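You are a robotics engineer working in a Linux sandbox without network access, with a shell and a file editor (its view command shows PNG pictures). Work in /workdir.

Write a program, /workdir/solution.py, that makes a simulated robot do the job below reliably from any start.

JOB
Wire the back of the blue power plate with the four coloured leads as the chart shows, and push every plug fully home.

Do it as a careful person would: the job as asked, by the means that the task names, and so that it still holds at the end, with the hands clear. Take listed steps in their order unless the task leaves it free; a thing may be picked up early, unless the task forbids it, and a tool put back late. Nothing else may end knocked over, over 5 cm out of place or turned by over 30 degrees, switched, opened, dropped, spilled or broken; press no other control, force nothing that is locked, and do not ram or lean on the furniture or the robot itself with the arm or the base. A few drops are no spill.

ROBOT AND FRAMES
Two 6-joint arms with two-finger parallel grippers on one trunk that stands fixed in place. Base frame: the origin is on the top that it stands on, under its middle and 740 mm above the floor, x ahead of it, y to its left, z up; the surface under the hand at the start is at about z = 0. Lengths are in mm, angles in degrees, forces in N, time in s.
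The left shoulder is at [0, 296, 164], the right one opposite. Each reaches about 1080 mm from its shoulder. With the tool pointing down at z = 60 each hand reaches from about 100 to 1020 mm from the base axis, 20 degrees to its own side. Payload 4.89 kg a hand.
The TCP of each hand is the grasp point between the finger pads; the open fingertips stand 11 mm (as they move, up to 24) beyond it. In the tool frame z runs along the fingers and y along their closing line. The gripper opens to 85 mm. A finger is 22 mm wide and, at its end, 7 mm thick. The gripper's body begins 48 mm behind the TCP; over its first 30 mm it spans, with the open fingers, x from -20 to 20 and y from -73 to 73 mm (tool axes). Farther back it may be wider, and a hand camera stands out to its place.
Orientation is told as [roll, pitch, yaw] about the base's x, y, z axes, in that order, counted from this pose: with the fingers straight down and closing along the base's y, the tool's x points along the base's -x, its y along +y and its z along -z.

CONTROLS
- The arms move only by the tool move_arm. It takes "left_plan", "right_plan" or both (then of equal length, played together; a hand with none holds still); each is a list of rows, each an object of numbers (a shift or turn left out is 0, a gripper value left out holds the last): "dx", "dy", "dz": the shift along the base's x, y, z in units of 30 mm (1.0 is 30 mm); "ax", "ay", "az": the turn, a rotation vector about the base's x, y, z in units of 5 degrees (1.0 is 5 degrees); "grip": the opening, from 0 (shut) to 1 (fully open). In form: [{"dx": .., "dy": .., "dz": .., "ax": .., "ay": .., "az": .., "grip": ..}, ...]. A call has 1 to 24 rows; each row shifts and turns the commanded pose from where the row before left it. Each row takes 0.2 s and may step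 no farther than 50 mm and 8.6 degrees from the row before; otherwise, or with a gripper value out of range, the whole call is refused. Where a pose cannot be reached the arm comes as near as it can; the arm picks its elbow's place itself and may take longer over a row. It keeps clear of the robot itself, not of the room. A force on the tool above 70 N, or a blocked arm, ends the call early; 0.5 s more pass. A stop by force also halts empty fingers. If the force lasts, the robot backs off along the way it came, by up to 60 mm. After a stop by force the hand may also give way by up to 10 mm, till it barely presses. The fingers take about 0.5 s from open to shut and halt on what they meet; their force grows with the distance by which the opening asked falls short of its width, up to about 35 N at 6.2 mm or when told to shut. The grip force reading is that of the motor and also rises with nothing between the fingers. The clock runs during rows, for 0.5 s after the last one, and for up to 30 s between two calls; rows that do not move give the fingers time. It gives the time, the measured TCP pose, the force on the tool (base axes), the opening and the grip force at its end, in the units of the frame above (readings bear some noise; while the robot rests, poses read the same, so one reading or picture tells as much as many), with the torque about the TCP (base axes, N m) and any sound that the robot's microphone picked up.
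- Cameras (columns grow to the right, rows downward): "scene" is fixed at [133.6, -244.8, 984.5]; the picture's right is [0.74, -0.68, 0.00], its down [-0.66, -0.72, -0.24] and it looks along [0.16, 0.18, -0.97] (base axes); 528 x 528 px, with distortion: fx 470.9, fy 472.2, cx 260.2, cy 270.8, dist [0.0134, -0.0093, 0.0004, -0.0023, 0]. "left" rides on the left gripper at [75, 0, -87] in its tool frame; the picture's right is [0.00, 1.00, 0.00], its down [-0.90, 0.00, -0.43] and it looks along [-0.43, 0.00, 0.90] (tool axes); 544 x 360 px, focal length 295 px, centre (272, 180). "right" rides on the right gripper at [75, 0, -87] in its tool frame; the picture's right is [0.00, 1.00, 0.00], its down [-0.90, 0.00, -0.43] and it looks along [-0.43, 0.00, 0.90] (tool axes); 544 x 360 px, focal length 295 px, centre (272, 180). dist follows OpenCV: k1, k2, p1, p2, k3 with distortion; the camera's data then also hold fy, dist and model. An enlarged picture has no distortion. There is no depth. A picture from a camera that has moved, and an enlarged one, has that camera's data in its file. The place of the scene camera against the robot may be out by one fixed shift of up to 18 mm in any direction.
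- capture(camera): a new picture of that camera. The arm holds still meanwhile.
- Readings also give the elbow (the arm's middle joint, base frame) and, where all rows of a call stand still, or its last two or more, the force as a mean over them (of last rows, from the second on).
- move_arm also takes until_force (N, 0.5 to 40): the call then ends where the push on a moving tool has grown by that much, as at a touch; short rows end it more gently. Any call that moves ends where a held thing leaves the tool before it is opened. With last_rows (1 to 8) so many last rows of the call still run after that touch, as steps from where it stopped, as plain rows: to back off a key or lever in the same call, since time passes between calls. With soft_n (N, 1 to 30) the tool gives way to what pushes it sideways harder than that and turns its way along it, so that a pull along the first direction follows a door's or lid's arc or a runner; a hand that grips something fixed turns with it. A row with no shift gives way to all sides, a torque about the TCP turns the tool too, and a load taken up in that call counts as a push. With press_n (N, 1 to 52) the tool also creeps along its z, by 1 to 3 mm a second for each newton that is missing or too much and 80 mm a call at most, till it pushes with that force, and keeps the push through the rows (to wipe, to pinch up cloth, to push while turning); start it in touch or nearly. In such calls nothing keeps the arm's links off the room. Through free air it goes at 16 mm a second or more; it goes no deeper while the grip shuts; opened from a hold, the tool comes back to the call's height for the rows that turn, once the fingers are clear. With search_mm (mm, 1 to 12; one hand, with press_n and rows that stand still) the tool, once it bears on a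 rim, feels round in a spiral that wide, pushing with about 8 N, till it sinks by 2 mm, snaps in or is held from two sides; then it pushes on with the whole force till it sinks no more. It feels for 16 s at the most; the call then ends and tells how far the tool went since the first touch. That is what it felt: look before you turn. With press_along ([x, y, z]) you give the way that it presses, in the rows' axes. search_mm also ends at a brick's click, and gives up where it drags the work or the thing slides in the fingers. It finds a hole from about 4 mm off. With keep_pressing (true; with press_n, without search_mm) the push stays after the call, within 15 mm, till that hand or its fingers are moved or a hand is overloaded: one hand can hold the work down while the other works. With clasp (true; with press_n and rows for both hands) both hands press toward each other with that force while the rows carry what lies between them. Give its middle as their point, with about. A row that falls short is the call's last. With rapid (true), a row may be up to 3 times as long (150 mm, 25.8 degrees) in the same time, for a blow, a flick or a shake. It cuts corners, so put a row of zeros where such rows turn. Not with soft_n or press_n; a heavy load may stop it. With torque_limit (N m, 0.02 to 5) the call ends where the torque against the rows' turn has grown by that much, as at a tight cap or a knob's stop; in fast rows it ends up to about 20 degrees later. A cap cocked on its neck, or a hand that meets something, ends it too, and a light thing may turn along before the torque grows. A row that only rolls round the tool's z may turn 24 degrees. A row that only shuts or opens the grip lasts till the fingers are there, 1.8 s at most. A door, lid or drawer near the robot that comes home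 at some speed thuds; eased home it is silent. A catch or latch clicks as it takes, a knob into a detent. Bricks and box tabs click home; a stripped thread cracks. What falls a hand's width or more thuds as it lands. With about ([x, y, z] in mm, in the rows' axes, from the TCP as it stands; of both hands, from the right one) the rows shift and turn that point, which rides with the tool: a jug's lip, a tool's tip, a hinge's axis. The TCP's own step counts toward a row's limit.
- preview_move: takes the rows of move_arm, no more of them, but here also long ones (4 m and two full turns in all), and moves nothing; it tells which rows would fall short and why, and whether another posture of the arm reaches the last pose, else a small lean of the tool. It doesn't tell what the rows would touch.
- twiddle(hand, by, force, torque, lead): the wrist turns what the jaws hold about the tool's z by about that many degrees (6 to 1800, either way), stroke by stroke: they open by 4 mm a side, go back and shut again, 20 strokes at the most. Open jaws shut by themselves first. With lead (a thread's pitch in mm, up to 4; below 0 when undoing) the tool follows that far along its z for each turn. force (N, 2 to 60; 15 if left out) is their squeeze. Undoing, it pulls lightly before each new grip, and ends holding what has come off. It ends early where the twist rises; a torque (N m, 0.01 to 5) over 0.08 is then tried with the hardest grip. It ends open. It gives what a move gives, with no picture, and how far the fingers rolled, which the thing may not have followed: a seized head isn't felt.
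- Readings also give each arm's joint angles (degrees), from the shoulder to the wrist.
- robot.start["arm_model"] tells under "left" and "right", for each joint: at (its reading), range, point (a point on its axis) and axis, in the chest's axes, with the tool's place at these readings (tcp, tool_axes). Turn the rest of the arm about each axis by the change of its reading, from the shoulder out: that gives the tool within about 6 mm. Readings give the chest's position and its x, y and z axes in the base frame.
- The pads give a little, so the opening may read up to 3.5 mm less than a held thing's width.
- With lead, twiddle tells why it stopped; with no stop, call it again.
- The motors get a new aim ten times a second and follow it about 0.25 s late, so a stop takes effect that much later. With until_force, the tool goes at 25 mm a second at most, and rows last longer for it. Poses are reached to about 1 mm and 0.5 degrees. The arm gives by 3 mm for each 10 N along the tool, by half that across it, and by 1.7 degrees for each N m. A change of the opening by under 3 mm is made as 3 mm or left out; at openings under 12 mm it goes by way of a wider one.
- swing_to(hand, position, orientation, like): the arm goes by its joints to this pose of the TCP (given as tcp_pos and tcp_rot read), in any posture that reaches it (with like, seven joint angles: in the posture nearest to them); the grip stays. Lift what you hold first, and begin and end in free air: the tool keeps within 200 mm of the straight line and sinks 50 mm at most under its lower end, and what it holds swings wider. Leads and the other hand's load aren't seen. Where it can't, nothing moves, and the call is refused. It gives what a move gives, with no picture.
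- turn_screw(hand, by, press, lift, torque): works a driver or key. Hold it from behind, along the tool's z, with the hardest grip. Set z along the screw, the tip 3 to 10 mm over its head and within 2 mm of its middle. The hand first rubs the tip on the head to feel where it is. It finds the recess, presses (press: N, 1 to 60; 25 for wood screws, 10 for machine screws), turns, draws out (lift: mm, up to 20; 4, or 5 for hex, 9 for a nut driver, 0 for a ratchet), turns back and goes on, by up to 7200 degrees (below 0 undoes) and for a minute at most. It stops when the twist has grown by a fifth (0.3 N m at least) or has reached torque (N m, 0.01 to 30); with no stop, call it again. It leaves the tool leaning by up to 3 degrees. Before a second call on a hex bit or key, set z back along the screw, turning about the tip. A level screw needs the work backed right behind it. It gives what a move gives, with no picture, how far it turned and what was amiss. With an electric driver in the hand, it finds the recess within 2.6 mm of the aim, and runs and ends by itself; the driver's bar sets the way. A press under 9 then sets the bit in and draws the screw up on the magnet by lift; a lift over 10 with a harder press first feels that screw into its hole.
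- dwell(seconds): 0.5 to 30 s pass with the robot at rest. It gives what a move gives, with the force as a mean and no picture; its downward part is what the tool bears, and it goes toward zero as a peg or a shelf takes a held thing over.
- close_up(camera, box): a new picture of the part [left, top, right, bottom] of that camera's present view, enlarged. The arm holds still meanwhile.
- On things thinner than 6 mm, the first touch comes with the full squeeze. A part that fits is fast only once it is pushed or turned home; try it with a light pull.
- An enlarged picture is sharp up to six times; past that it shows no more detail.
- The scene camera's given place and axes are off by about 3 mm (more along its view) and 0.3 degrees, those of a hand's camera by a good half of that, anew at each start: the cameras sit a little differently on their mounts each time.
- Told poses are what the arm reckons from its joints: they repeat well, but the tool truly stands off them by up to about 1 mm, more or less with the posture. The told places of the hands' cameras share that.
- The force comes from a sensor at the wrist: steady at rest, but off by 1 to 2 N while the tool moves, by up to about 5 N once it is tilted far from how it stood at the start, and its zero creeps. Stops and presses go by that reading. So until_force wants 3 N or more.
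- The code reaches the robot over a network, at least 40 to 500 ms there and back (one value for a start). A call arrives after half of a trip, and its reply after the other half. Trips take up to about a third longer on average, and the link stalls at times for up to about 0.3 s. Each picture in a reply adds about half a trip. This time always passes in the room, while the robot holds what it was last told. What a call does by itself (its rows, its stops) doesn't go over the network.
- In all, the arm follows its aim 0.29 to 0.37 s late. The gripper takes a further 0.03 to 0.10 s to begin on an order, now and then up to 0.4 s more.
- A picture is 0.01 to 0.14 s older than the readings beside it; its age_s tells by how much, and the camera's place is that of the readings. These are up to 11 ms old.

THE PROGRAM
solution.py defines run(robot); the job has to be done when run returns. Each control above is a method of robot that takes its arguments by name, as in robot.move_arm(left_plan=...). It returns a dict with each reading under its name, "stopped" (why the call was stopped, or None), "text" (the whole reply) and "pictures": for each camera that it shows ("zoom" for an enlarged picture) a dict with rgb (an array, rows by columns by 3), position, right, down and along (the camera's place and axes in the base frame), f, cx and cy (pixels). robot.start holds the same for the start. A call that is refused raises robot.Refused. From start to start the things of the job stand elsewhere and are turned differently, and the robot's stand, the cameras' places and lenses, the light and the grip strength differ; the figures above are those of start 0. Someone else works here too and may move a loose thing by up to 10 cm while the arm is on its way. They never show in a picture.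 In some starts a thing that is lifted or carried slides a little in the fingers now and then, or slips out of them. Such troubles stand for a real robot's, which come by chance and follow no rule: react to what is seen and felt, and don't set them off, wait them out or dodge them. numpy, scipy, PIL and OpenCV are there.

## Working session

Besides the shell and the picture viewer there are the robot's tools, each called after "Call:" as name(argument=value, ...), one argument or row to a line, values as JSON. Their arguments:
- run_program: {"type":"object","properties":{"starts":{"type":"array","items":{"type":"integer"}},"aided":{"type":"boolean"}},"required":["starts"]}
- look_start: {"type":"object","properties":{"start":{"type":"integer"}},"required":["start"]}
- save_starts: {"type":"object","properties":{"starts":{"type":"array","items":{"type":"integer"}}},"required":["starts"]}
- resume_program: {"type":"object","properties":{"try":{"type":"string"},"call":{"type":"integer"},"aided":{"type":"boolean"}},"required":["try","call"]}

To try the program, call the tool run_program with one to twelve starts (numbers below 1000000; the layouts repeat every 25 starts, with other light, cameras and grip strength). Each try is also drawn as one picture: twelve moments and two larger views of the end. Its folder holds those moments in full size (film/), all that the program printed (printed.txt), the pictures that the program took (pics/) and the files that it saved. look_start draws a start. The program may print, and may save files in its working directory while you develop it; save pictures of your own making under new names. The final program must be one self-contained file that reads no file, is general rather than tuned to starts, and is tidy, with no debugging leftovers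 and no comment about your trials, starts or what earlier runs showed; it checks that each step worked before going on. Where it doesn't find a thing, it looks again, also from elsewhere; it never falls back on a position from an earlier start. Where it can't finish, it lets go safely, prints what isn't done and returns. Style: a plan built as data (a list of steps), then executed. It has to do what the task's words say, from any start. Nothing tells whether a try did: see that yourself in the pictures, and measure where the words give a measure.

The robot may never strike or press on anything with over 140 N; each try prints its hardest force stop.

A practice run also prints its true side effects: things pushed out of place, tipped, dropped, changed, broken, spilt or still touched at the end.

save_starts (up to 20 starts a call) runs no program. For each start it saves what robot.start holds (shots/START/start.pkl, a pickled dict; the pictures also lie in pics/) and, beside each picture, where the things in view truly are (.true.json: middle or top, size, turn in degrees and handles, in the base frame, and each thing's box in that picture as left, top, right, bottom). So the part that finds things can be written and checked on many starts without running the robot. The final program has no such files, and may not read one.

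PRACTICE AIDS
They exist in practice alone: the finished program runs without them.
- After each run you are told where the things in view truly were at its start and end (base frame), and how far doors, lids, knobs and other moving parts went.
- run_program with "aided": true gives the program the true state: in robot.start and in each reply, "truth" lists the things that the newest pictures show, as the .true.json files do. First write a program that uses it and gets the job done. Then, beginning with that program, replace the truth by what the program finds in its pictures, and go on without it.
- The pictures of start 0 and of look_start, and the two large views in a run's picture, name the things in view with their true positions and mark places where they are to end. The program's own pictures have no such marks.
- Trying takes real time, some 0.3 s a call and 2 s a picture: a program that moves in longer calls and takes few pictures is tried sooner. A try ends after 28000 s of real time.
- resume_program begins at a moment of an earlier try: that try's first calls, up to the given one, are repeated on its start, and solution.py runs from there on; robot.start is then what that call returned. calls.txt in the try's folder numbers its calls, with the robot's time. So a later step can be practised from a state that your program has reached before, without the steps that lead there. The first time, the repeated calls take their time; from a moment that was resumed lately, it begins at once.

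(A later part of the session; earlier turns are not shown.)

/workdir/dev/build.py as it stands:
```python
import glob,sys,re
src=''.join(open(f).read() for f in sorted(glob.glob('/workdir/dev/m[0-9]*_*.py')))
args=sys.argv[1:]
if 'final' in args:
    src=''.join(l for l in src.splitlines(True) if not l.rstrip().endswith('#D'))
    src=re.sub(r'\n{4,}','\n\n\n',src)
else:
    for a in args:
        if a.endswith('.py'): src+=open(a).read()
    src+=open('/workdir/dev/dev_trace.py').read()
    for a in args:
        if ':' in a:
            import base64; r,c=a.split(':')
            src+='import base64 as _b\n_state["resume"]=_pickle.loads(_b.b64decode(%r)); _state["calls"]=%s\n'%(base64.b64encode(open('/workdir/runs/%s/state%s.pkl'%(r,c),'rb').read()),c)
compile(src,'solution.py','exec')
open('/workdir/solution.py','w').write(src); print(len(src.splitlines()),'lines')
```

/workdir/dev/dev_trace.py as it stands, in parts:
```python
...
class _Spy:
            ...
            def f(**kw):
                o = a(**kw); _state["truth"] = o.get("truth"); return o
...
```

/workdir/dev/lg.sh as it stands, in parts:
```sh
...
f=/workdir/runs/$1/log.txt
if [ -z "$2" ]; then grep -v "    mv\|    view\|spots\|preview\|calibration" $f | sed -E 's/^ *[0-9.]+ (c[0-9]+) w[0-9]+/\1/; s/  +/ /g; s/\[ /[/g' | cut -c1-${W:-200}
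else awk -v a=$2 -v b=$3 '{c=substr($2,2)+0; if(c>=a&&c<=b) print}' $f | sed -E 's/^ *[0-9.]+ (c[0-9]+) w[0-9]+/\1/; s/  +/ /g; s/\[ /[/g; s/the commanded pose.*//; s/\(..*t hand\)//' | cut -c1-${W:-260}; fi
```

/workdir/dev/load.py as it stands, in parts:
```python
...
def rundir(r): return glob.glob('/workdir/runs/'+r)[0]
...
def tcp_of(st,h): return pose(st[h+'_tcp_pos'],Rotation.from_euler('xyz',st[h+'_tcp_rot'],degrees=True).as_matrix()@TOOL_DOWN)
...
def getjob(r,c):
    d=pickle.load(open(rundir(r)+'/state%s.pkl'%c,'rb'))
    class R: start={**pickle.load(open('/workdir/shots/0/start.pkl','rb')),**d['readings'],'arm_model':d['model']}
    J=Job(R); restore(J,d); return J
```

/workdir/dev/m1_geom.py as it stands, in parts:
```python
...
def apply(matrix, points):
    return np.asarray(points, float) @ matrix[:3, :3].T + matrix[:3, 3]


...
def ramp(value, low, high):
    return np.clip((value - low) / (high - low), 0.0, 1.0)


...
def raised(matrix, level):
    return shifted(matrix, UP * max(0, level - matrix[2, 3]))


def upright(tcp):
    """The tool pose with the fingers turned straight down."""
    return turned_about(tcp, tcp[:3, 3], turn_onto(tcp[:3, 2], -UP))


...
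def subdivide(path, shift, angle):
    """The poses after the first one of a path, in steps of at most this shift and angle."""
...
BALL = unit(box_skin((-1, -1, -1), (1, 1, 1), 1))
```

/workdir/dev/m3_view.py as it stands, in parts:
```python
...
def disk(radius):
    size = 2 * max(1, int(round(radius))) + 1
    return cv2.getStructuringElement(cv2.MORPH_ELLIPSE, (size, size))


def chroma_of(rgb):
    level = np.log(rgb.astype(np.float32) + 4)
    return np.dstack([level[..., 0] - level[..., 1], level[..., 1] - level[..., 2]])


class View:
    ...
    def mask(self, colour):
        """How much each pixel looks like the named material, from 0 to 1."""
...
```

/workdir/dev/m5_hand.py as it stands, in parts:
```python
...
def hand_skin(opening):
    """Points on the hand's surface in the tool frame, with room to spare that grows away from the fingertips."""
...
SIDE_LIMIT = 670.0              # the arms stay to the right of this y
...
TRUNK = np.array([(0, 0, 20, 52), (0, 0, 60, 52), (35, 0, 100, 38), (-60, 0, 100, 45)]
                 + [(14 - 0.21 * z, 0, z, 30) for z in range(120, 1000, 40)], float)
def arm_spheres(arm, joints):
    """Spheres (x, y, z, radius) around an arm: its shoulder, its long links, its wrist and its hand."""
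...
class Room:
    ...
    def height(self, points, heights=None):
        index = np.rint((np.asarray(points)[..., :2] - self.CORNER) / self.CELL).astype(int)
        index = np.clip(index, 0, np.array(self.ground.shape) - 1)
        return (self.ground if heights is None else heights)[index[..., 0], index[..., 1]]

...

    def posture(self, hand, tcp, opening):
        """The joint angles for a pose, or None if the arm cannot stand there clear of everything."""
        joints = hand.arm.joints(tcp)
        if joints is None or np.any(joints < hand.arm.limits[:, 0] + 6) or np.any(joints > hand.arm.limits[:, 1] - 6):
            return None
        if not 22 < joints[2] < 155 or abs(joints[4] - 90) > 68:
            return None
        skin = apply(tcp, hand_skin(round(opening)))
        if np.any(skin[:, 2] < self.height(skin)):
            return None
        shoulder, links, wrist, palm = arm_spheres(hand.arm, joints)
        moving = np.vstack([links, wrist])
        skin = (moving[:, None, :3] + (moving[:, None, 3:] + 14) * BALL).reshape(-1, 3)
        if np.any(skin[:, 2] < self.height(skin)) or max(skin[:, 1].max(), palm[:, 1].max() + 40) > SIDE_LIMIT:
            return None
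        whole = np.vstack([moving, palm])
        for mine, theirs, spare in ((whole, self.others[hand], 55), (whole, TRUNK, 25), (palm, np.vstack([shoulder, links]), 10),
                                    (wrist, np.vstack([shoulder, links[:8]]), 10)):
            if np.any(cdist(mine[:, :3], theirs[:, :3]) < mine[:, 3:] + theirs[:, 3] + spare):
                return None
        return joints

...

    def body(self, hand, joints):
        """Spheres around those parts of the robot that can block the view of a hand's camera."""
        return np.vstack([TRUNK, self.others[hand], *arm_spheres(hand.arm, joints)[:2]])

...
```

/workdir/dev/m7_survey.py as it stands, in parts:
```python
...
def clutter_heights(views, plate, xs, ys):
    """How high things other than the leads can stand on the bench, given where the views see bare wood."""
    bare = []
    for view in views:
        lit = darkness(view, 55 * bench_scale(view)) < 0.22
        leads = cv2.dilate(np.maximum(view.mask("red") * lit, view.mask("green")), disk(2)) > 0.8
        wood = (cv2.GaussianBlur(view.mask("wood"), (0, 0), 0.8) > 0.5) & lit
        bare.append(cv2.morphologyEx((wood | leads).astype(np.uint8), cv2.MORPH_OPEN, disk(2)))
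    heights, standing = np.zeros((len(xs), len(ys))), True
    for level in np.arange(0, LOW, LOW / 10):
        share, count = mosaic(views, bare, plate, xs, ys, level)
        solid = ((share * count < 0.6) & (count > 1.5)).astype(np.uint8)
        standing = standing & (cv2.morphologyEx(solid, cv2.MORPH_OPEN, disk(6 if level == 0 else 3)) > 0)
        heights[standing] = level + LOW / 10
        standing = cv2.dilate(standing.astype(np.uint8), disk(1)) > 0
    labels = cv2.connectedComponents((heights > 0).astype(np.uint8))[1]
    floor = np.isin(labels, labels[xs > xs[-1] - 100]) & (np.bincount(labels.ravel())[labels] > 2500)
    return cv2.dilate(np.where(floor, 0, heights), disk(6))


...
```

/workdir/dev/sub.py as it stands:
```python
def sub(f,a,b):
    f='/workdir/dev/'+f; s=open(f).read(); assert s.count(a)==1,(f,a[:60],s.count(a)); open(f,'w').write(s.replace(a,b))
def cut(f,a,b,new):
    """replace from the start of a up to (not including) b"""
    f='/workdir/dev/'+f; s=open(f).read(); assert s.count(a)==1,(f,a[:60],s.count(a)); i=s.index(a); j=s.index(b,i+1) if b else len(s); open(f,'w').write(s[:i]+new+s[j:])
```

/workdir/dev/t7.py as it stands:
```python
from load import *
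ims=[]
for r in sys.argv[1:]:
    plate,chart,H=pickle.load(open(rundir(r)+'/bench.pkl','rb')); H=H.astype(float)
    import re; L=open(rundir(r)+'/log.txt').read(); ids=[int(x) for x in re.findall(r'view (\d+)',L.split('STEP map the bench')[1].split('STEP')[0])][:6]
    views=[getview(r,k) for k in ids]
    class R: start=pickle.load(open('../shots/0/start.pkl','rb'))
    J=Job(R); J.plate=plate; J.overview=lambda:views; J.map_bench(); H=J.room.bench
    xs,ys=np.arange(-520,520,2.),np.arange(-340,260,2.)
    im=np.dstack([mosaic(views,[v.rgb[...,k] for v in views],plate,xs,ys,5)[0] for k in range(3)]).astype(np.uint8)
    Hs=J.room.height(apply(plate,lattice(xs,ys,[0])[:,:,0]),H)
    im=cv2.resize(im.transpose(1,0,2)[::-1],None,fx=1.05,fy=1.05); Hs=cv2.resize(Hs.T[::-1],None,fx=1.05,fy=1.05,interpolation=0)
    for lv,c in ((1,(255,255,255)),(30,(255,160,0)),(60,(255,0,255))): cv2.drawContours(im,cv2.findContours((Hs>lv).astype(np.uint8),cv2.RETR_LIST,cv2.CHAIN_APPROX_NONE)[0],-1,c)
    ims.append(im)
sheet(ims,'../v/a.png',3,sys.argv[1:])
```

View /workdir/v/a.png

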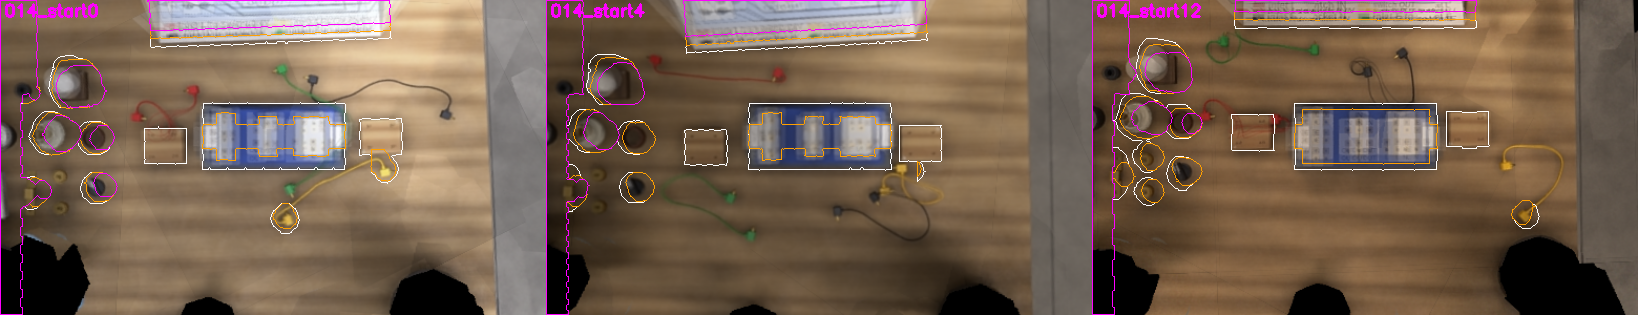

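```bash
cd /workdir/dev && python3 - <<'E'
from sub import *
sub('m7_survey.py','''        leads = cv2.dilate(np.maximum(view.mask("red") * lit, view.mask("green")), disk(2)) > 0.8
''','''        vivid = ramp(chroma_of(view.rgb)[..., 1] - view.cast[1], 0.7, 0.9)
        leads = np.max([view.mask("red") * lit, view.mask("yellow") * lit * vivid, view.mask("green")], axis=0)
        leads = cv2.dilate(leads, disk(2)) > 0.8
''')
E
python3 build.py; python3 t7.py 014_start0 014_start4 014_start12
```

```text
1806 lines
```

View /workdir/v/a.png

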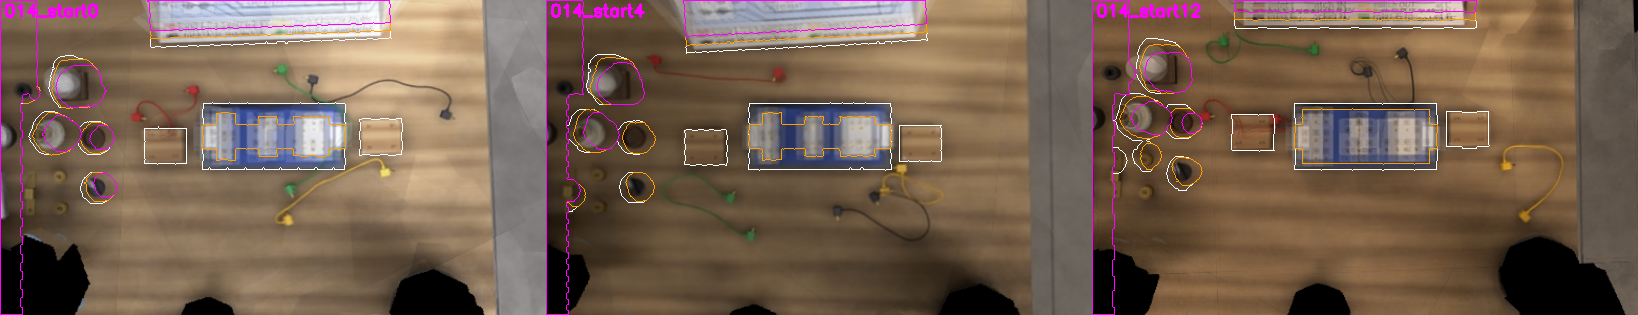

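Call:
run_program(
  starts=[0,1,4,5,12,17],
)

```text
start 0: the program ran to its end; ended at 1058 s after 536 calls; force stops 0; side effects: none; picture: runs/015_start0/film.png
truly, at the start (base frame, mm): red lead middle [398.0, 97.0, 21.0]; red plug middle [449.0, 59.0, 6.0], turned 16.0 degrees; red plug middle [392.0, 153.0, 6.0], turned 3.0 degrees; green lead middle [390.0, -192.0, 19.0]; green plug middle [269.0, -142.0, 6.0], turned 120.0 degrees; green plug middle [498.0, -106.0, 6.0], turned -138.0 degrees; yellow lead middle [283.0, -207.0, 5.0]; yellow plug middle [317.0, -323.0, 6.0], turned 31.0 degrees; yellow plug middle [219.0, -138.0, 6.0], turned 122.0 degrees; black lead middle [469.0, -302.0, 3.0]; black plug middle [484.0, -166.0, 6.0], turned 1.0 degrees; black plug middle [429.0, -432.0, 7.0], turned 162.0 degrees; wiring chart middle [651.0, -77.0, 133.0], turned -85.0 degrees; clamped power plate middle [371.0, -103.0, 25.0], turned -87.0 degrees; light bulb middle [444.0, 284.0, 41.0], turned -84.0 degrees
truly, at the end (base frame, mm): red lead middle [411.0, -31.0, 88.0]; red plug middle [399.0, -13.0, 54.0], turned -86.0 degrees; red plug middle [390.0, -89.0, 54.0], turned -44.0 degrees; green lead middle [391.0, -156.0, 55.0]; green plug middle [395.0, -173.0, 54.0], turned -58.0 degrees; green plug middle [460.0, -202.0, 9.0], turned -19.0 degrees; yellow lead middle [315.0, -149.0, 70.0]; yellow plug middle [352.0, -92.0, 54.0], turned 92.0 degrees; yellow plug middle [358.0, -160.0, 55.0], turned 75.0 degrees; black lead middle [386.0, -122.0, 44.0]; black plug middle [334.0, -17.0, 54.0], turned 91.0 degrees; black plug middle [424.0, -258.0, 6.0], turned -57.0 degrees; fuse board leaflet middle [575.0,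 664.0, 133.0], turned -84.0 degrees
Not done: connect black plug 2 (the fingers cannot get at the plug).
Not done: connect green plug 2 (the fingers did not close squarely on the plug).

start 1: the program ran to its end; ended at 743 s after 564 calls; force stops 0; side effects: none; picture: runs/015_start1/film.png
truly, at the start (base frame, mm): red lead middle [448.0, 136.0, 3.0]; red plug middle [458.0, 278.0, 6.0], turned 88.0 degrees; red plug middle [493.0, 23.0, 6.0], turned -30.0 degrees; green lead middle [390.0, 128.0, 31.0]; green plug middle [426.0, 193.0, 7.0], turned 139.0 degrees; green plug middle [440.0, 57.0, 6.0], turned -99.0 degrees; yellow lead middle [415.0, -275.0, 16.0]; yellow plug middle [389.0, -323.0, 6.0], turned -89.0 degrees; yellow plug middle [510.0, -285.0, 6.0], turned -39.0 degrees; black lead middle [410.0, -155.0, 12.0]; black plug middle [383.0, -283.0, 6.0], turned -58.0 degrees; black plug middle [512.0, -25.0, 6.0], turned -166.0 degrees; wiring chart middle [631.0, 48.0, 133.0], turned -81.0 degrees; light bulb middle [404.0, 393.0, 41.0], turned -80.0 degrees; clamped power plate middle [349.0, 3.0, 25.0], turned -80.0 degrees; shade ring middle [311.0, 341.0, 8.0], turned -80.0 degrees
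truly, at the end (base frame, mm): red lead middle [448.0, 136.0, 3.0]; red plug middle [458.0, 278.0, 6.0], turned 88.0 degrees; red plug middle [493.0, 23.0, 6.0], turned -30.0 degrees; green lead middle [390.0, 128.0, 31.0]; green plug middle [426.0, 193.0, 7.0], turned 139.0 degrees; green plug middle [440.0, 57.0, 6.0], turned -99.0 degrees; yellow lead middle [315.0, 7.0, 47.0]; yellow plug middle [328.0, 12.0, 54.0], turned 85.0 degrees; yellow plug middle [342.0, -55.0, 54.0], turned 113.0 degrees; black lead middle [323.0, -38.0, 44.0]; black plug middle [302.0, 85.0, 58.0], turned 98.0 degrees; black plug middle [418.0, -159.0, 9.0], turned 108.0 degrees; clamped power plate middle [349.0, 3.0, 25.0], turned -80.0 degrees; selector knob middle [218.0, 326.0, 11.0], turned -55.0 degrees; shade ring middle [311.0, 341.0, 8.0], turned -80.0 degrees; light bulb middle [404.0, 393.0, 41.0], turned -80.0 degrees
Not done: connect black plug 2 (the plate cannot be viewed).
Not done: connect red plug 1 (the plate cannot be viewed).
Not done: connect red plug 2 (the plate cannot be viewed).
Not done: connect green plug 1 (the plate cannot be viewed).
Not done: connect green plug 2 (the plate cannot be viewed).
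Not done: draw the hands clear (the plate cannot be viewed).

start 4: the program ran to its end; ended at 157 s after 91 calls; force stops 0; side effects: none; picture: runs/015_start4/film.png
truly, at the start (base frame, mm): red lead middle [483.0, 107.0, 3.0]; red plug middle [506.0, 237.0, 6.0], turned 173.0 degrees; red plug middle [496.0, 1.0, 6.0], turned -87.0 degrees; green lead middle [247.0, 125.0, 9.0]; green plug middle [194.0, 21.0, 6.0], turned -82.0 degrees; green plug middle [261.0, 65.0, 6.0], turned 41.0 degrees; yellow lead middle [308.0, -279.0, 14.0]; yellow plug middle [297.0, -230.0, 6.0], turned 31.0 degrees; yellow plug middle [342.0, -247.0, 6.0], turned -10.0 degrees; black lead middle [250.0, -251.0, 8.0]; black plug middle [279.0, -209.0, 8.0], turned 157.0 degrees; black plug middle [245.0, -139.0, 6.0], turned -111.0 degrees; wiring chart middle [658.0, -33.0, 133.0], turned -82.0 degrees; clamped power plate middle [390.0, -91.0, 25.0], turned -85.0 degrees; light bulb middle [450.0, 306.0, 41.0], turned -84.0 degrees; shade ring middle [354.0, 260.0, 8.0], turned -84.0 degrees
truly, at the end (base frame, mm): red lead middle [483.0, 107.0, 3.0]; red plug middle [506.0, 237.0, 6.0], turned 173.0 degrees; red plug middle [496.0, 1.0, 6.0], turned -87.0 degrees; green lead middle [247.0, 125.0, 9.0]; green plug middle [194.0, 21.0, 6.0], turned -82.0 degrees; green plug middle [261.0, 65.0, 6.0], turned 41.0 degrees; yellow lead middle [436.0, -301.0, 11.0]; yellow plug middle [486.0, -288.0, 9.0], turned 6.0 degrees; yellow plug middle [344.0, -276.0, 10.0], turned 80.0 degrees; black lead middle [432.0, -271.0, 18.0]; black plug middle [450.0, -331.0, 9.0], turned -47.0 degrees; black plug middle [334.0, -241.0, 9.0], turned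 -119.0 degrees; clamped power plate middle [390.0, -91.0, 25.0], turned -85.0 degrees; wiring chart middle [658.0, -33.0, 133.0], turned -82.0 degrees
Not done: connect yellow plug 1 (the plate cannot be viewed).
Not done: connect yellow plug 2 (the plate cannot be viewed).
Not done: connect black plug 1 (the plate cannot be viewed).
Not done: connect black plug 2 (the plate cannot be viewed).
Not done: connect red plug 1 (the plate cannot be viewed).
Not done: connect red plug 2 (the plate cannot be viewed).
Not done: connect green plug 1 (the plate cannot be viewed).
Not done: connect green plug 2 (the plate cannot be viewed).
Not done: draw the hands clear (the plate cannot be viewed).

start 5: the program ran to its end; ended at 994 s after 625 calls; force stops 0; side effects: none; picture: runs/015_start5/film.png
truly, at the start (base frame, mm): red lead middle [236.0, 131.0, 14.0]; red plug middle [261.0, 201.0, 6.0], turned -125.0 degrees; red plug middle [265.0, 161.0, 6.0], turned -31.0 degrees; green lead middle [306.0, 138.0, 24.0]; green plug middle [355.0, 190.0, 7.0], turned 70.0 degrees; green plug middle [230.0, 174.0, 6.0], turned 70.0 degrees; yellow lead middle [269.0, -290.0, 7.0]; yellow plug middle [277.0, -240.0, 6.0], turned -139.0 degrees; yellow plug middle [276.0, -282.0, 6.0], turned 74.0 degrees; black lead middle [154.0, -183.0, 3.0]; black plug middle [178.0, -289.0, 7.0], turned -169.0 degrees; wiring chart middle [629.0, -46.0, 133.0], turned -82.0 degrees; clamped power plate middle [343.0, -85.0, 25.0], turned -82.0 degrees; light bulb middle [410.0, 303.0, 41.0], turned -82.0 degrees; shade ring middle [316.0, 254.0, 8.0], turned -82.0 degrees
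truly, at the end (base frame, mm): red lead middle [236.0, 131.0, 14.0]; red plug middle [261.0, 201.0, 6.0], turned -125.0 degrees; red plug middle [265.0, 161.0, 6.0], turned -31.0 degrees; green lead middle [306.0, 138.0, 24.0]; green plug middle [355.0, 190.0, 7.0], turned 70.0 degrees; green plug middle [230.0, 174.0, 6.0], turned 70.0 degrees; yellow lead middle [330.0, -111.0, 63.0]; yellow plug middle [334.0, -143.0, 54.0], turned 83.0 degrees; yellow plug middle [322.0, -76.0, 54.0], turned 89.0 degrees; black lead middle [238.0, -33.0, 41.0]; black plug middle [298.0, -3.0, 54.0], turned 112.0 degrees; black plug middle [110.0, -41.0, 6.0], turned 155.0 degrees; clamped power plate middle [343.0, -85.0, 25.0], turned -82.0 degrees; selector knob middle [223.0, 242.0, 11.0], turned -57.0 degrees; shade ring middle [316.0, 254.0, 8.0], turned -82.0 degrees; light bulb middle [410.0, 303.0, 41.0], turned -82.0 degrees
Not done: connect black plug 2 (the plate cannot be viewed).
Not done: connect red plug 1 (the plate cannot be viewed).
Not done: connect red plug 2 (the plate cannot be viewed).
Not done: connect green plug 1 (the plate cannot be viewed).
Not done: connect green plug 2 (the plate cannot be viewed).
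Not done: draw the hands clear (the plate cannot be viewed).

start 12: the program ran to its end; ended at 775 s after 402 calls; force stops 0; side effects: none; picture: runs/015_start12/film.png
truly, at the start (base frame, mm): red lead middle [373.0, 122.0, 21.0]; red plug middle [369.0, 70.0, 6.0], turned -100.0 degrees; red plug middle [383.0, 199.0, 6.0], turned 68.0 degrees; green lead middle [512.0, 122.0, 11.0]; green plug middle [508.0, -9.0, 6.0], turned -93.0 degrees; green plug middle [529.0, 163.0, 7.0], turned -63.0 degrees; yellow lead middle [265.0, -429.0, 6.0]; yellow plug middle [271.0, -369.0, 6.0], turned -2.0 degrees; black lead middle [433.0, -146.0, 28.0]; black plug middle [489.0, -171.0, 6.0], turned 34.0 degrees; black plug middle [462.0, -107.0, 6.0], turned 75.0 degrees; wiring chart middle [644.0, -87.0, 133.0], turned -92.0 degrees; light bulb middle [475.0, 284.0, 41.0], turned -91.0 degrees; shade ring middle [374.0, 250.0, 8.0], turned -91.0 degrees; cable bush middle [471.0, 374.0, 11.0], turned -91.0 degrees; clamped power plate middle [336.0, -100.0, 25.0], turned -92.0 degrees
truly, at the end (base frame, mm): red lead middle [373.0, 122.0, 21.0]; red plug middle [369.0, 70.0, 6.0], turned -100.0 degrees; red plug middle [383.0, 199.0, 6.0], turned 68.0 degrees; green lead middle [512.0, 122.0, 11.0]; green plug middle [508.0, -9.0, 6.0], turned -93.0 degrees; green plug middle [529.0, 163.0, 7.0], turned -63.0 degrees; yellow lead middle [252.0, -227.0, 29.0]; yellow plug middle [317.0, -155.0, 54.0], turned 73.0 degrees; yellow plug middle [185.0, -322.0, 6.0], turned 66.0 degrees; black lead middle [311.0, -103.0, 50.0]; black plug middle [306.0, -10.0, 54.0], turned 68.0 degrees; black plug middle [318.0, -186.0, 57.0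], turned -16.0 degrees; clamped power plate middle [336.0, -100.0, 25.0], turned -92.0 degrees; wiring chart middle [648.0, -89.0, 133.0], turned -91.0 degrees
Not done: connect yellow plug 2 (the fingers cannot get at the plug).
Not done: connect red plug 1 (the plate cannot be viewed).
Not done: connect red plug 2 (the plate cannot be viewed).
Not done: connect green plug 1 (the plate cannot be viewed).
Not done: connect green plug 2 (the plate cannot be viewed).
Not done: draw the hands clear (the plate cannot be viewed).

start 17: the program ran to its end; ended at 1238 s after 708 calls; force stops 0; side effects: none; picture: runs/015_start17/film.png
truly, at the start (base frame, mm): red lead middle [356.0, -365.0, 12.0]; red plug middle [446.0, -452.0, 8.0], turned -70.0 degrees; red plug middle [244.0, -312.0, 6.0], turned -119.0 degrees; green lead middle [278.0, -394.0, 9.0]; green plug middle [191.0, -521.0, 6.0], turned 87.0 degrees; green plug middle [398.0, -347.0, 8.0], turned 44.0 degrees; yellow lead middle [193.0, -820.0, 20.0]; yellow plug middle [135.0, -775.0, 6.0], turned -1.0 degrees; yellow plug middle [197.0, -790.0, 6.0], turned -113.0 degrees; black lead middle [466.0, -685.0, 5.0]; black plug middle [464.0, -588.0, 7.0], turned 9.0 degrees; black plug middle [456.0, -651.0, 9.0], turned 41.0 degrees; light bulb middle [459.0, -141.0, 41.0], turned -90.0 degrees; cable bush middle [454.0, -51.0, 11.0], turned -90.0 degrees; cable bush middle [454.0, 9.0, 11.0], turned -90.0 degrees; voltmeter middle [369.0, -6.0, 17.0], turned -110.0 degrees
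truly, at the end (base frame, mm): red lead middle [421.0, -442.0, 22.0]; red plug middle [372.0, -428.0, 54.0], turned -62.0 degrees; red plug middle [446.0, -544.0, 7.0], turned 85.0 degrees; green lead middle [292.0, -411.0, 5.0]; green plug middle [191.0, -520.0, 6.0], turned 84.0 degrees; green plug middle [415.0, -403.0, 7.0], turned 88.0 degrees; yellow lead middle [308.0, -590.0, 63.0]; yellow plug middle [320.0, -504.0, 55.0], turned 44.0 degrees; yellow plug middle [302.0, -634.0, 39.0], turned 108.0 degrees; black lead middle [315.0, -528.0, 60.0]; black plug middle [306.0, -428.0, 54.0], turned 58.0 degrees; black plug middle [377.0, -665.0, 17.0], turned 176.0 degrees; fuse board leaflet middle [628.0, 224.0, 133.0], turned -90.0 degrees
Not done: connect yellow plug 2 (the fingers cannot get at the plug).
Not done: connect black plug 2 (no loose black plug is in sight).
Not done: connect red plug 2 (the fingers did not close squarely on the plug).
Not done: connect green plug 1 (the fingers cannot get at the plug).
Not done: connect green plug 2 (the fingers cannot get at the plug).
```

```bash
cd /workdir/dev; tail -qn1 ../runs/015_*/log.txt; for r in 1 4 5 12; do echo == $r; grep -n "plate cannot be viewed" ../runs/015_start$r/log.txt | head -1 | cut -c1-40;  n=$(grep -n "    view" ../runs/015_start$r/log.txt | tail -1 | cut -d: -f1); tail -n +$n ../runs/015_start$r/log.txt | head -11 | tail -10 | sed -E 's/^ *[0-9.]+ (c[0-9]+) w[0-9]+/\1/; s/  +/ /g; s/F \[[^]]*\] \[[^]]*\]//' | cut -c1-150; done
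```

```text
1057.6 c536 w1233 cpu 118.49
 742.7 c564 w683 cpu 77.71
 775.0 c402 w861 cpu 142.4
1237.8 c708 w1380 cpu 183.93
 157.2 c91 w194 cpu 37.59
 993.8 c625 w876 cpu 92.82
== 1
323: 439.8 c267 w492 SETBACK the plate c
c226 in hand [82] black 0.74 [0.9 0.25 0.8 0.85] d [0.43 0.58 0.45] [-0.04 0.06 0.01]
c227 mv r 2 [298.0, 102.7, 106.1] [0.1, -30.0, -80.3]  o 13.9
c228 mv r 3 {'until_force': 6} [298.8, 103.7, 94.5] [0.1, -30.0, -80.3]  o 13.9
c229 mv r 2 {'until_force': 6} [299.4, 102.8, 94.5] [0.1, -30.0, -80.3]  o 13.9
c230 mv r 3 {'press_n': 20, 'search_mm': 5, 'press_along': [0, 0, -1]} [298.9, 104.6, 84.7] [0.1, -33.0, -80.5]  o 13.9 the right tool went since the 
c230 inserted [0.25 0.24 3.07] False ): it sank and bears again, or i
c231 mv r 1 [298.9, 104.6, 84.6] [0.1, -33.0, -80.5]  o 22.8
c232 mv r 3 [296.6, 116.2, 103.4] [0.1, -33.0, -80.5]  o 22.8
c233 mv r 3 [296.8, 116.4, 143.2] [0.1, -33.0, -80.5]  o 22.8
c234 mv r 3 [296.8, 116.2, 183.3] [0.1, -33.0, -80.5]  o 22.8
== 4
110: 157.2 c91 w167 SETBACK the plate ca
c69 before grip [30] yellow 0.72 [0.77 0.95 0.4 0.67] d [-0.11 0.46 -0.42] [ 0.28 -1.49 -0.37]
c70 mv l 4 {'until_force': 7} [298.4, -229.2, 30.9] [-3.7, -20.6, -77.4]  o 22.6
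c71 mv l 2 {'until_force': 7} [298.2, -230.4, 30.8] [-3.7, -20.6, -77.4]  o 22.6
c72 mv l 1 [298.4, -230.3, 30.8] [-3.3, -20.7, -77.1]  o 14.0
c73 mv l 24 [442.8, -290.2, 130.3] [0.0, 0.0, -0.8]  o 14.0
c74 mv l 17 [514.1, -319.2, 33.1] [0.0, -22.5, 37.5]  o 14.0
c75 mv l 1 [514.1, -319.1, 33.2] [0.0, -22.4, 37.5]  o 23.0
c76 mv l 5 [497.2, -332.4, 84.3] [-0.1, -22.4, 37.5]  o 23.0
c77 mv l 3 [497.8, -332.1, 123.7] [0.0, -22.4, 37.5]  o 23.0
c78 mv l 3 [497.7, -332.3, 164.2] [0.0, -22.4, 37.5]  o 23.0
== 5
392: 627.4 c328 w634 SETBACK the plate c
c288 in hand [104] black 0.74 [0.91 0.25 0.88 0.68] d [-0.09 0.33 0.02] [ 0.01 -0.02 -0.03]
c289 mv r 2 [291.9, 16.0, 105.2] [0.0, -37.3, -67.1]  o 14.0
c290 mv r 3 {'until_force': 6} [291.0, 15.6, 92.2] [0.0, -37.3, -67.1]  o 14.0
c291 mv r 3 {'press_n': 20, 'search_mm': 5, 'press_along': [0, 0, -1]} [290.6, 17.5, 80.0] [-1.0, -41.0, -66.9]  o 14.0 the right tool went since the 
c291 inserted [-0.43 0.49 0.61] True ): it sank and bears again, or i
c292 mv r 1 [290.6, 17.4, 79.9] [-1.0, -40.9, -66.9]  o 22.8
c293 mv r 3 [284.8, 30.8, 96.7] [-1.0, -41.0, -66.9]  o 22.8
c294 mv r 3 [284.9, 30.9, 136.6] [-1.0, -40.9, -66.9]  o 22.8
c295 mv r 3 [284.8, 30.4, 176.2] [-1.0, -40.9, -66.9]  o 22.8
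c296 mv r 3 [284.7, 31.0, 216.2] [-1.0, -40.9, -66.9]  o 22.8
== 12
491: 775.0 c402 w847 SETBACK the plate c
c375 in hand [141] black 0.69 [0.66 0.25 1. 0.97] d [0.3 0.52 0.44] [-0.03 -0.01 0.04]
c376 mv l 2 [341.9, -194.5, 99.9] [-0.3, -60.1, 163.5]  o 14.1
c377 mv l 3 {'until_force': 6} [340.2, -193.2, 88.0] [-0.3, -60.1, 163.5]  o 14.1
c378 mv l 2 {'until_force': 6} [340.8, -194.1, 88.2] [0.5, -59.8, 162.8]  o 14.1
c379 mv l 3 {'press_n': 20, 'search_mm': 5, 'press_along': [0, 0, -1]} [341.5, -193.0, 76.5] [1.5, -66.1, 162.4]  o 14.1 the left tool went since the 
c379 inserted [-0.67 0.81 2.92] False : it sank and bears again, or is
c380 mv l 1 [341.5, -193.0, 76.4] [1.5, -66.1, 162.4]  o 22.9
c381 mv l 3 [360.9, -198.5, 85.4] [1.5, -66.0, 162.4]  o 22.9
c382 mv l 3 [361.1, -198.6, 125.1] [1.4, -66.0, 162.4]  o 22.9
c383 mv l 3 [360.1, -197.8, 165.7] [1.5, -65.8, 162.4]  o 22.9
```

```bash
cd /workdir/dev && python3 - <<'E'
from sub import *
cut('m5_hand.py','    def posture(self','    def body(','''    def margins(self, hand, joints, tcp, opening):
        """By how much (mm or degrees) a posture keeps each of its limits; the hand's own comes first."""
        skin = apply(tcp, hand_skin(round(opening)))
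        yield max(-9.0, (skin[:, 2] - self.height(skin)).min())
        limits = hand.arm.limits
        yield min((joints - limits[:, 0]).min() - 6, (limits[:, 1] - joints).min() - 6,
                  joints[2] - 22, 155 - joints[2], 68 - abs(joints[4] - 90))
        shoulder, links, wrist, palm = arm_spheres(hand.arm, joints)
        moving = np.vstack([links, wrist])
        skin = (moving[:, None, :3] + (moving[:, None, 3:] + 14) * BALL).reshape(-1, 3)
        yield (skin[:, 2] - self.height(skin)).min()
        yield SIDE_LIMIT - max(skin[:, 1].max(), palm[:, 1].max() + 40)
        whole = np.vstack([moving, palm])
        for mine, theirs, spare in ((whole, self.others[hand], 55), (whole, TRUNK, 25), (palm, np.vstack([shoulder, links]), 10),
                                    (wrist, np.vstack([shoulder, links[:8]]), 10)):
            yield (cdist(mine[:, :3], theirs[:, :3]) - mine[:, 3:] - theirs[:, 3]).min() - spare

    def posture(self, hand, tcp, opening):
        """The joint angles for a pose, or None if the arm cannot stand there clear of everything."""
        joints = hand.arm.joints(tcp)
        return None if joints is None or any(margin < 0 for margin in self.margins(hand, joints, tcp, opening)) else joints

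    def passable(self, hand, path, opening):
        """Whether a path is clear. If it begins too close to something, it must not come any closer."""
        last = hand.arm.joints(path[0])
        if last is None:
            return False
        least = [0 if margin >= 0 else margin - 0.5 for margin in self.margins(hand, last, path[0], opening)]
        for step in subdivide(path, 22, 7):
            joints = hand.arm.joints(step)
            if joints is None or np.abs(joints - last).max() > 40:
                return False
            for k, margin in enumerate(self.margins(hand, joints, step, opening)):
                if margin < least[k]:
                    return False
                least[k] = min(0, max(least[k], margin - 0.5))
            last = joints
        return True

''')
E
cat > q.py <<'E'
from load import *
import re
def last(r): return max(int(re.findall(r'\d+',f.split('/')[-1])[0]) for f in glob.glob(rundir(r)+'/state*.pkl'))
for r,h,p,o in (('1',1,[296.6,116.2,103.4],[0.1,-33,-80.5]),('4',0,[497.2,-332.4,84.3],[-0.1,-22.4,37.5]),('5',1,[284.8,30.8,96.7],[-1,-41,-66.9]),('12',0,[360.9,-198.5,85.4],[1.5,-66,162.4])):
    r='015_start'+r; J=getjob(r,last(r)); H=J.hands[h]; t=tcp_of({'a_tcp_pos':p,'a_tcp_rot':o},'a')
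    for T in (t,raised(t,150),raised(t,260),upright(raised(t,150)),upright(raised(t,260))):
        j=H.arm.joints(T); print(r,None if j is None else (j.round(),np.array(list(J.room.margins(H,j,T,23))).round()))
E
python3 q.py
```

```text
015_start1 (array([ 61.,  35.,  80.,  88., 110., 146.]), array([ 30.,  23., 150., 359.,   1.,  81., 132., 269.]))
015_start1 (array([ 61.,  32.,  77.,  82., 110., 146.]), array([ 77.,  23., 178., 359.,  -3.,  88., 127., 269.]))
015_start1 (array([ 61.,  29.,  65.,  67., 110., 146.]), array([187.,  23., 180., 359., -15.,  96., 112., 269.]))
015_start1 (array([ 53.,  17., 101., 117.,  90., 133.]), array([ 75.,  36., 188., 436.,  56., 149., 176., 264.]))
015_start1 (array([ 53.,  12.,  90., 101.,  90., 133.]), array([185.,  36., 190., 436.,  49., 166., 168., 269.]))
015_start4 (array([ 57.,  65.,  30.,  93., 112.,  95.]), array([ 57.,   8., 138., 329.,  57.,  77., 137., 269.]))
015_start4 (array([ 57.,  65.,  20.,  83., 112.,  95.]), array([123.,  -2., 138., 329.,  61.,  77., 129., 269.]))
015_start4 None
015_start4 (array([51., 60., 28., 88., 90., 88.]), array([126.,   6., 145., 332., 100., 107., 161., 269.]))
015_start4 None
015_start5 (array([ 62.,  27.,  96.,  94., 120., 137.]), array([ 31.,  32., 147., 425.,  -0., 102., 125., 267.]))
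015_start5 (array([ 62.,  23.,  93.,  87., 120., 137.]), array([ 84.,  32., 185., 425.,  -3., 116., 119., 269.]))
015_start5 (array([ 62.,  18.,  83.,  72., 120., 137.]), array([194.,  32., 188., 425.,  -5., 137., 105., 269.]))
015_start5 (array([ 48.,   6., 114., 120.,  90., 115.]), array([ 93.,  41., 192., 526.,  97., 141., 178., 240.]))
015_start5 (array([ 48.,   0., 102., 103.,  90., 115.]), array([203.,  53., 193., 526.,  98., 200., 170., 262.]))
015_start12 (array([  44.,   72.,   21.,   30.,   65., -169.]), array([ 14.,  -1., -41., 343.,  97., 121., 141., 269.]))
015_start12 (array([  44.,   73.,    9.,   19.,   65., -169.]), array([ 79., -13.,  24., 343.,  91., 118., 131., 259.]))
015_start12 None
015_start12 (array([  53.,   29.,   82.,  111.,   90., -144.]), array([ 75.,  25., 180., 302.,  68., 119., 179., 269.]))
015_start12 (array([  53.,   26.,   71.,   97.,   90., -144.]), array([185.,  25., 183., 298.,  96., 125., 170., 269.]))
```

```bash
cd /workdir/dev && cat > lg.py <<'E'
import sys,re
# brief log: lg.py RUN [from [to]]
r=sys.argv[1]; a=int(sys.argv[2]) if len(sys.argv)>2 else 0; b=int(sys.argv[3]) if len(sys.argv)>3 else 1e9
num=lambda s:[float(x) for x in re.findall(r'-?\d+\.?\d*',s)]
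out=[]
for l in open('/workdir/runs/%s/log.txt'%r):
    m=re.match(r' *[\d.]+ c(\d+) w\d+ (.*)',l)
    if not m: continue
    c,t=int(m[1]),re.sub(r'  +',' ',m[2]).replace('[ ','[')
    if not a<=c<=b: continue
    if t.startswith('STEP'):
        if c>30: out.append('\nc%d %s:'%(c,t[5:].replace('connect ','').replace(' plug','').upper()))
    elif t.startswith('examine'):
        if 'None' in t: out.append('ex%d:none'%num(t)[0]); continue
        n=num(t.split(']',1)[1]); out.append('ex%d:%.2f(%d,%d,%d)%s'%(num(t)[0],n[0],*n[5:8],'~' if max(abs(n[10]),abs(n[13]))>.3 else ''))
    elif t.startswith('choice'): out.append('{'+t[7:].replace('left','L').replace('right','R').replace('. ',' ').replace('.]',']').replace(' cam','').replace('pick ','p').replace(' az ','@')+'}')
    elif t.startswith(('before grip','in hand')):
        n=num(t); big=n[1]<.55 or max(map(abs,n[6:9]))>1.2 or max(map(abs,n[9:12]))>6
        out.append('%s%d%s'%('bg' if t[0]=='b' else 'ih',n[0],':%.2f%s%s'%(n[1],[round(x,1) for x in n[6:9]],[round(x) for x in n[9:12]]) if big else ''))
    elif t.startswith('inserted'): n=num(t); out.append('ins(%.0f,%.0f,%.0f)%s'%(*n[:3],'S' if 'True' in t else '?' if 'None' in t else ''))
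    elif t.startswith('pressed'): out.append('pr'+t.split()[-1])
    elif t.startswith(' mv'):
        if ('stopped' in t and 'it sank' not in t and ("'until_force': 5" not in t)) or 'leant' in t or 'thud' in t:
            out.append('<c%d %s %s>'%(c,''.join(re.findall(r"until_force': \d+|search|press_n",t)[:1])[-7:],re.sub(r'\(\w+ hand\)|; the commanded.*|stopped in row|the force on the tool | by as much as was asked','',t.split(' o ')[1])[:110]))
    elif not t.startswith((' view','spots','calibration','hand ','cpu')): out.append('!c%d %s'%(c,t[:150]))
print(r,' '.join(out))
E
for r in 0 17 12 5 1; do python3 lg.py 015_start$r | grep -v "be viewed"; done
```

```text
015_start0 
c36 YELLOW 1: ex24:0.89(27,-158,6) ex27:0.80(210,-68,6) {1.83 L Y 37.5A p0.8 [27 -159 7] -> socket L@-105} bg30 ih31 ins(-1,1,0)S pr0.51 
c85 YELLOW 2: ex41:0.85(205,-76,7) {3.21 R Y 45.0A p1.77 [206 -76 7] -> switch OUT@-90} bg44 ih45:0.75[-1.4, 1.1, -0.7][0, 0, 0] ins(0,2,1)S pr-0.74 
c129 BLACK 1: ex55:0.28(315,61,48)~ ex58:0.88(74,108,5) ex61:0.19(7,-20,82)~ {4.13 R Y 67.5B p3.99 [75 108 6] -> inlet N@-90} bg64 ih65 ins(-0,0,0)S pr-0.58 
c184 BLACK 2: ex75:0.71(160,42,8)~ {None} {None} !c208 SETBACK the fingers cannot get at the plug 
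c208 BLACK 2: ex87:0.70(161,42,8)~ {None} {None} !c232 SETBACK the fingers cannot get at the plug 
c232 RED 1: ex99:0.80(-259,36,5) ex102:0.87(-152,88,5) {None} {1.97 R Y 97.5B p-0.05 [-153 89 5] -> [-180 -140 9]@144} bg105 ex106:0.81(-182,-132,5) {3.19 L Y 37.5A p2.59 [-183 -132 5] -> inlet L@90} bg112 ih113:0.75[0.4, 1.3, -0.1][0, 0, 0] ins(0,1,3) pr0.49 
c305 RED 2: ex123:0.83(-259,5,6) {None} {4.46 L Y 120.0B p1.75 [-260 6 6] -> [-80 -125 9]@93} bg126 ex127:0.72(-73,-114,11)~ {3.67 L Y 37.5B p0.96 [-73 -115 12] -> switch IN@135} bg133 ih134 ins(-1,2,-1)S pr0.24 
c370 GREEN 1: ex144:0.89(19,120,5) ex147:0.80(29,-100,6) {5.67 R Y 67.5B p4.11 [20 121 5] -> socket E@105} {2.39 L Y 120.0B p0.81 [30 -100 6] -> [0 -140 8]@116} bg150 ex151:0.81(-7,-139,10)~ {None} {1.49 L Y 135.0B p-0.31 [-8 -139 10] -> [-80 -140 9]@69} bg157 ex158:0.81(-77,-136,8) {5.7 R Y 67.5A p4.11 [-78 -137 8] -> socket E@120} bg164 ih165 ins(0,0,1)S pr-0.92 
c464 GREEN 2: ex175:0.75(106,81,8)~ {None} {4.12 R Y 90.0B p3.23 [106 81 8] -> [260 115 8]@-153} bg178 !c497 SETBACK the fingers did not close squarely on the plug 
c497 GREEN 2: ex188:0.77(105,82,8)~ {None} {1.9 R Y 97.5A p1.04 [106 82 8] -> [260 115 8]@-153} bg191 !c529 SETBACK the fingers did not close squarely on the plug 
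c529 DRAW THE HANDS CLEAR:
015_start17 
c35 YELLOW 1: ex24:0.79(271,-137,6) ex27:0.84(256,-204,6) {6.4 R Y 45.0A p1.75 [271 -138 6] -> socket L@-135} {0.96 R Y 105.0B p-0.07 [256 -205 7] -> [340 -230 8]@127} bg30 ex31:0.83(335,-230,7) {2.0 R Y 45.0B p0.83 [336 -230 7] -> switch OUT@-135} bg37 ih38:0.52[0.2, -0.0, -0.1][0, 0, 0] ins(1,0,1)S pr-0.21 
c106 YELLOW 2: ex48:0.76(127,-127,9)~ {None} {6.71 R Y 90.0A p0.56 [128 -127 10] -> [40 100 8]@-114} bg51 ex52:0.84(42,103,9)~ {10.66 R Y 67.5A p8.63 [42 103 9] -> socket L@-120} {6.1 R Y 112.5A p1.55 [42 103 9] -> [80 -140 8]@-113} bg58 ex59:0.80(95,-129,9)~ {None} {13.28 R Y 90.0A p6.39 [95 -129 9] -> [40 100 8]@-114} bg65 !c185 SETBACK the fingers did not close squarely on the plug 
c185 YELLOW 2: ex75:0.76(65,-129,7)~ {None} {17.43 R Z 75.0B p10.45 [65 -129 8] -> [40 100 11]@-114} bg78 ex79:none <c227  85.1 heard: thud> ex91:0.87(116,-30,38) {None} {None} !c248 SETBACK the fingers cannot get at the plug 
c248 BLACK 1: ex103:0.67(133,122,7) ex106:0.77(76,127,5) {None} {1.84 R Y 82.5B p0.31 [76 127 6] -> [320 10 8]@149} bg109 ex110:0.70(303,27,8) {1.66 R Y 45.0B p0.3 [304 27 9] -> inlet N@-120} bg116 ih117 ins(-0,2,4) pr-0.2 
c318 BLACK 2: ex127:0.35(129,38,16)~ ex130:0.23(-116,30,92)~ ex133:0.33(-98,-28,71) !c354 SETBACK no loose black plug is in sight 
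c354 BLACK 2: ex145:0.21(-125,-45,2) ex148:0.38(130,39,12) ex151:0.21(-114,8,104)~ !c390 SETBACK no loose black plug is in sight 
c390 RED 1: ex163:0.80(-207,-99,4) ex166:0.84(-59,109,5) {6.06 R Y 67.5B p3.84 [-60 109 6] -> inlet L@120} {5.07 R Y 105.0B p-0.15 [-60 109 6] -> [-80 115 8]@-151} bg169 ih170 ins(1,1,1) pr-0.26 
c441 RED 2: ex180:0.80(-222,-71,8) {None} {7.36 R Y 135.0B p1.37 [-223 -72 8] -> [-200 100 8]@-91} bg183 ex184:0.80(-207,100,9)~ {None} {4.66 R Y 112.5A p-0.13 [-207 100 10] -> [-20 115 8]@-159} bg190 ex191:0.80(-29,120,8)~ {None} {4.1 R Y 90.0A p0.47 [-29 121 8] -> [40 115 8]@-177} bg197 ex198:0.79(28,116,7)~ {None} {4.89 R Y 90.0A p0.4 [28 116 8] -> [40 115 8]@-177} bg204 !c540 SETBACK the fingers did not close squarely on the plug 
c540 RED 2: ex214:0.79(27,116,8)~ {None} {4.87 R Y 90.0B p0.38 [27 117 8] -> [40 115 8]@-177} bg217 !c573 SETBACK the fingers did not close squarely on the plug 
c573 GREEN 1: ex227:0.57(-111,80,10)~ ex230:0.76(4,-153,5) {10.13 R Y 52.5A p5.21 [-111 80 10] -> socket E@45} bg233 !c611 SETBACK the fingers did not close squarely on the plug 
c611 GREEN 1: ex243:0.76(4,-153,5) ex246:0.50(-108,78,6) {None} {None} !c641 SETBACK the fingers cannot get at the plug 
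c641 GREEN 2: ex258:0.78(4,-153,5) ex261:0.50(-108,78,6) {None} {None} !c671 SETBACK the fingers cannot get at the plug 
c671 GREEN 2: ex273:0.76(4,-153,6) ex276:0.49(-108,78,7)~ {None} {None} !c701 SETBACK the fingers cannot get at the plug 
c701 DRAW THE HANDS CLEAR:
015_start12 !c13 SETBACK the plate is not in sight 
c34 MAP THE BENCH: 
c47 YELLOW 1: ex29:0.86(265,-57,6) ex32:0.77(301,-152,6) {5.56 R Y 30.0A p1.44 [265 -57 6] -> socket L@-105} {2.88 R Y 45.0A p2.35 [265 -57 6] -> [320 25 8]@-96} !c81 SETBACK the hand cannot get to the plug 
c81 YELLOW 1: ex44:0.85(265,-57,6) ex47:0.80(300,-152,6) {7.62 R Y 30.0A p3.5 [266 -57 6] -> socket L@-105} {None} bg50 ih51 ins(-0,1,-0)S pr-0.61 
c130 YELLOW 2: ex61:0.79(223,-146,6) {None} {None} !c154 SETBACK the fingers cannot get at the plug 
c154 YELLOW 2: ex73:0.78(222,-146,6) {None} {None} !c178 SETBACK the fingers cannot get at the plug 
c178 BLACK 1: ex85:0.70(4,122,5) ex88:0.80(70,158,5) {21.78 L Y 67.5A p18.51 [4 122 6] -> inlet N@-150} {1.01 R Y 97.5B p-0.06 [70 158 6] -> [280 175 8]@-169} bg91 ex92:0.82(272,187,5) {2.99 R Y 52.5B p2.61 [272 187 6] -> inlet N@-105} bg98 ih99 ins(-0,1,1)S pr-0.72 
c250 BLACK 2: ex109:0.66(23,89,10)~ {None} {2.2 R Z 150.0B p-1.15 [24 90 10] -> [60 130 13]@-162} bg112 ex113:0.69(44,107,8)~ {None} {2.39 R Z 180.0B p-1.11 [45 107 8] -> [120 130 11]@-172} bg119 ex120:0.61(94,109,9)~ {None} {4.47 R Z 180.0B p-0.84 [95 109 9] -> [-0 130 11]@-149} bg126 ex127:0.77(2,130,10)~ {None} {2.44 R Y 165.0B p-0.33 [3 131 10] -> [-180 130 12]@-60} bg133 ex134:0.69(-195,119,6) {11.89 L Y 60.0A p2.73 [-196 120 6] -> socket N@165} bg140 ih141 ins(-1,1,3) !c389 SETBACK no hand can get to the terminal 
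c389 BLACK 2: 
015_start5 
c34 YELLOW 1: ex24:0.35(166,-89,21)~ ex27:0.82(182,-97,6) ex30:0.81(142,-81,7) {7.93 L Y 67.5B p4.11 [142 -82 7] -> socket L@-135} {1.92 R Y 120.0B p0.82 [182 -98 7] -> [320 -35 8]@-135} bg33 ex34:0.78(314,-32,8) {2.64 R Y 15.0A p2.4 [314 -33 9] -> switch OUT@-105} !c94 SETBACK the hand cannot get to the plug 
c94 YELLOW 1: ex49:0.52(311,-33,8) ex52:0.87(250,-44,6) ex55:0.29(-403,-113,11)~ {None} {5.42 R Y 75.0B p2.81 [251 -44 7] -> [180 115 8]@-177} bg58 ex59:0.82(181,108,6) {3.86 L Y 60.0B p2.73 [182 108 6] -> socket L@-105} bg65 ih66 ins(-0,1,1)S pr0.03 
c174 YELLOW 2: ex76:0.65(60,60,21)~ {None} {5.18 L Y 120.0A p1.07 [61 61 21] -> [20 -140 8]@44} bg79 ex80:0.80(20,-121,9) {2.11 L Y 45.0A p0.82 [20 -121 9] -> switch OUT@-105} bg86 ih87 ins(-0,-1,1)S pr-0.22 
c246 BLACK 1: ex97:0.84(-70,-224,5) ex100:0.73(175,-187,7) {1.6 R Y 37.5A p0.28 [176 -187 7] -> inlet N@-75} bg103 ih104 ins(-0,0,1)S !c301 SETBACK no hand can get to the terminal 
c301 BLACK 1: 
015_start1 
c35 YELLOW 1: ex24:0.86(329,-20,6) ex27:0.83(316,111,6) {3.57 R Y 45.0A p0.8 [316 111 7] -> socket L@-75} bg30 ih31:0.82[0.5, 1.2, 0.3][0, 0, 0] ins(-1,-0,2) pr-0.16 
c86 YELLOW 2: ex41:0.75(218,-87,8)~ {11.77 L Y 67.5A p8.54 [218 -87 9] -> switch OUT@-150} {7.84 L Y 67.5A p6.19 [218 -87 9] -> [100 -140 8]@110} bg44 !c119 SETBACK the fingers did not close squarely on the plug 
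c119 YELLOW 2: ex54:0.81(216,-111,8)~ {6.78 R Y 37.5A p5.36 [216 -111 8] -> switch OUT@-90} {2.21 L Y 105.0A p0.74 [216 -111 8] -> [100 -140 8]@110} bg57 ex58:0.72(91,-155,10)~ {4.22 L Z 45.0B p2.81 [91 -155 11] -> switch OUT@-105} bg64 ih65:0.68[-1.8, -0.1, -1.0][0, 0, 0] ins(-1,-1,5) pr-0.39 
c185 BLACK 1: ex75:0.80(60,156,5) ex78:0.85(278,-19,5) {1.42 R Y 30.0A p1.4 [278 -19 6] -> inlet N@-90} bg81 ih82 ins(0,0,3) !c240 SETBACK no hand can get to the terminal 
c240 BLACK 1: 
```

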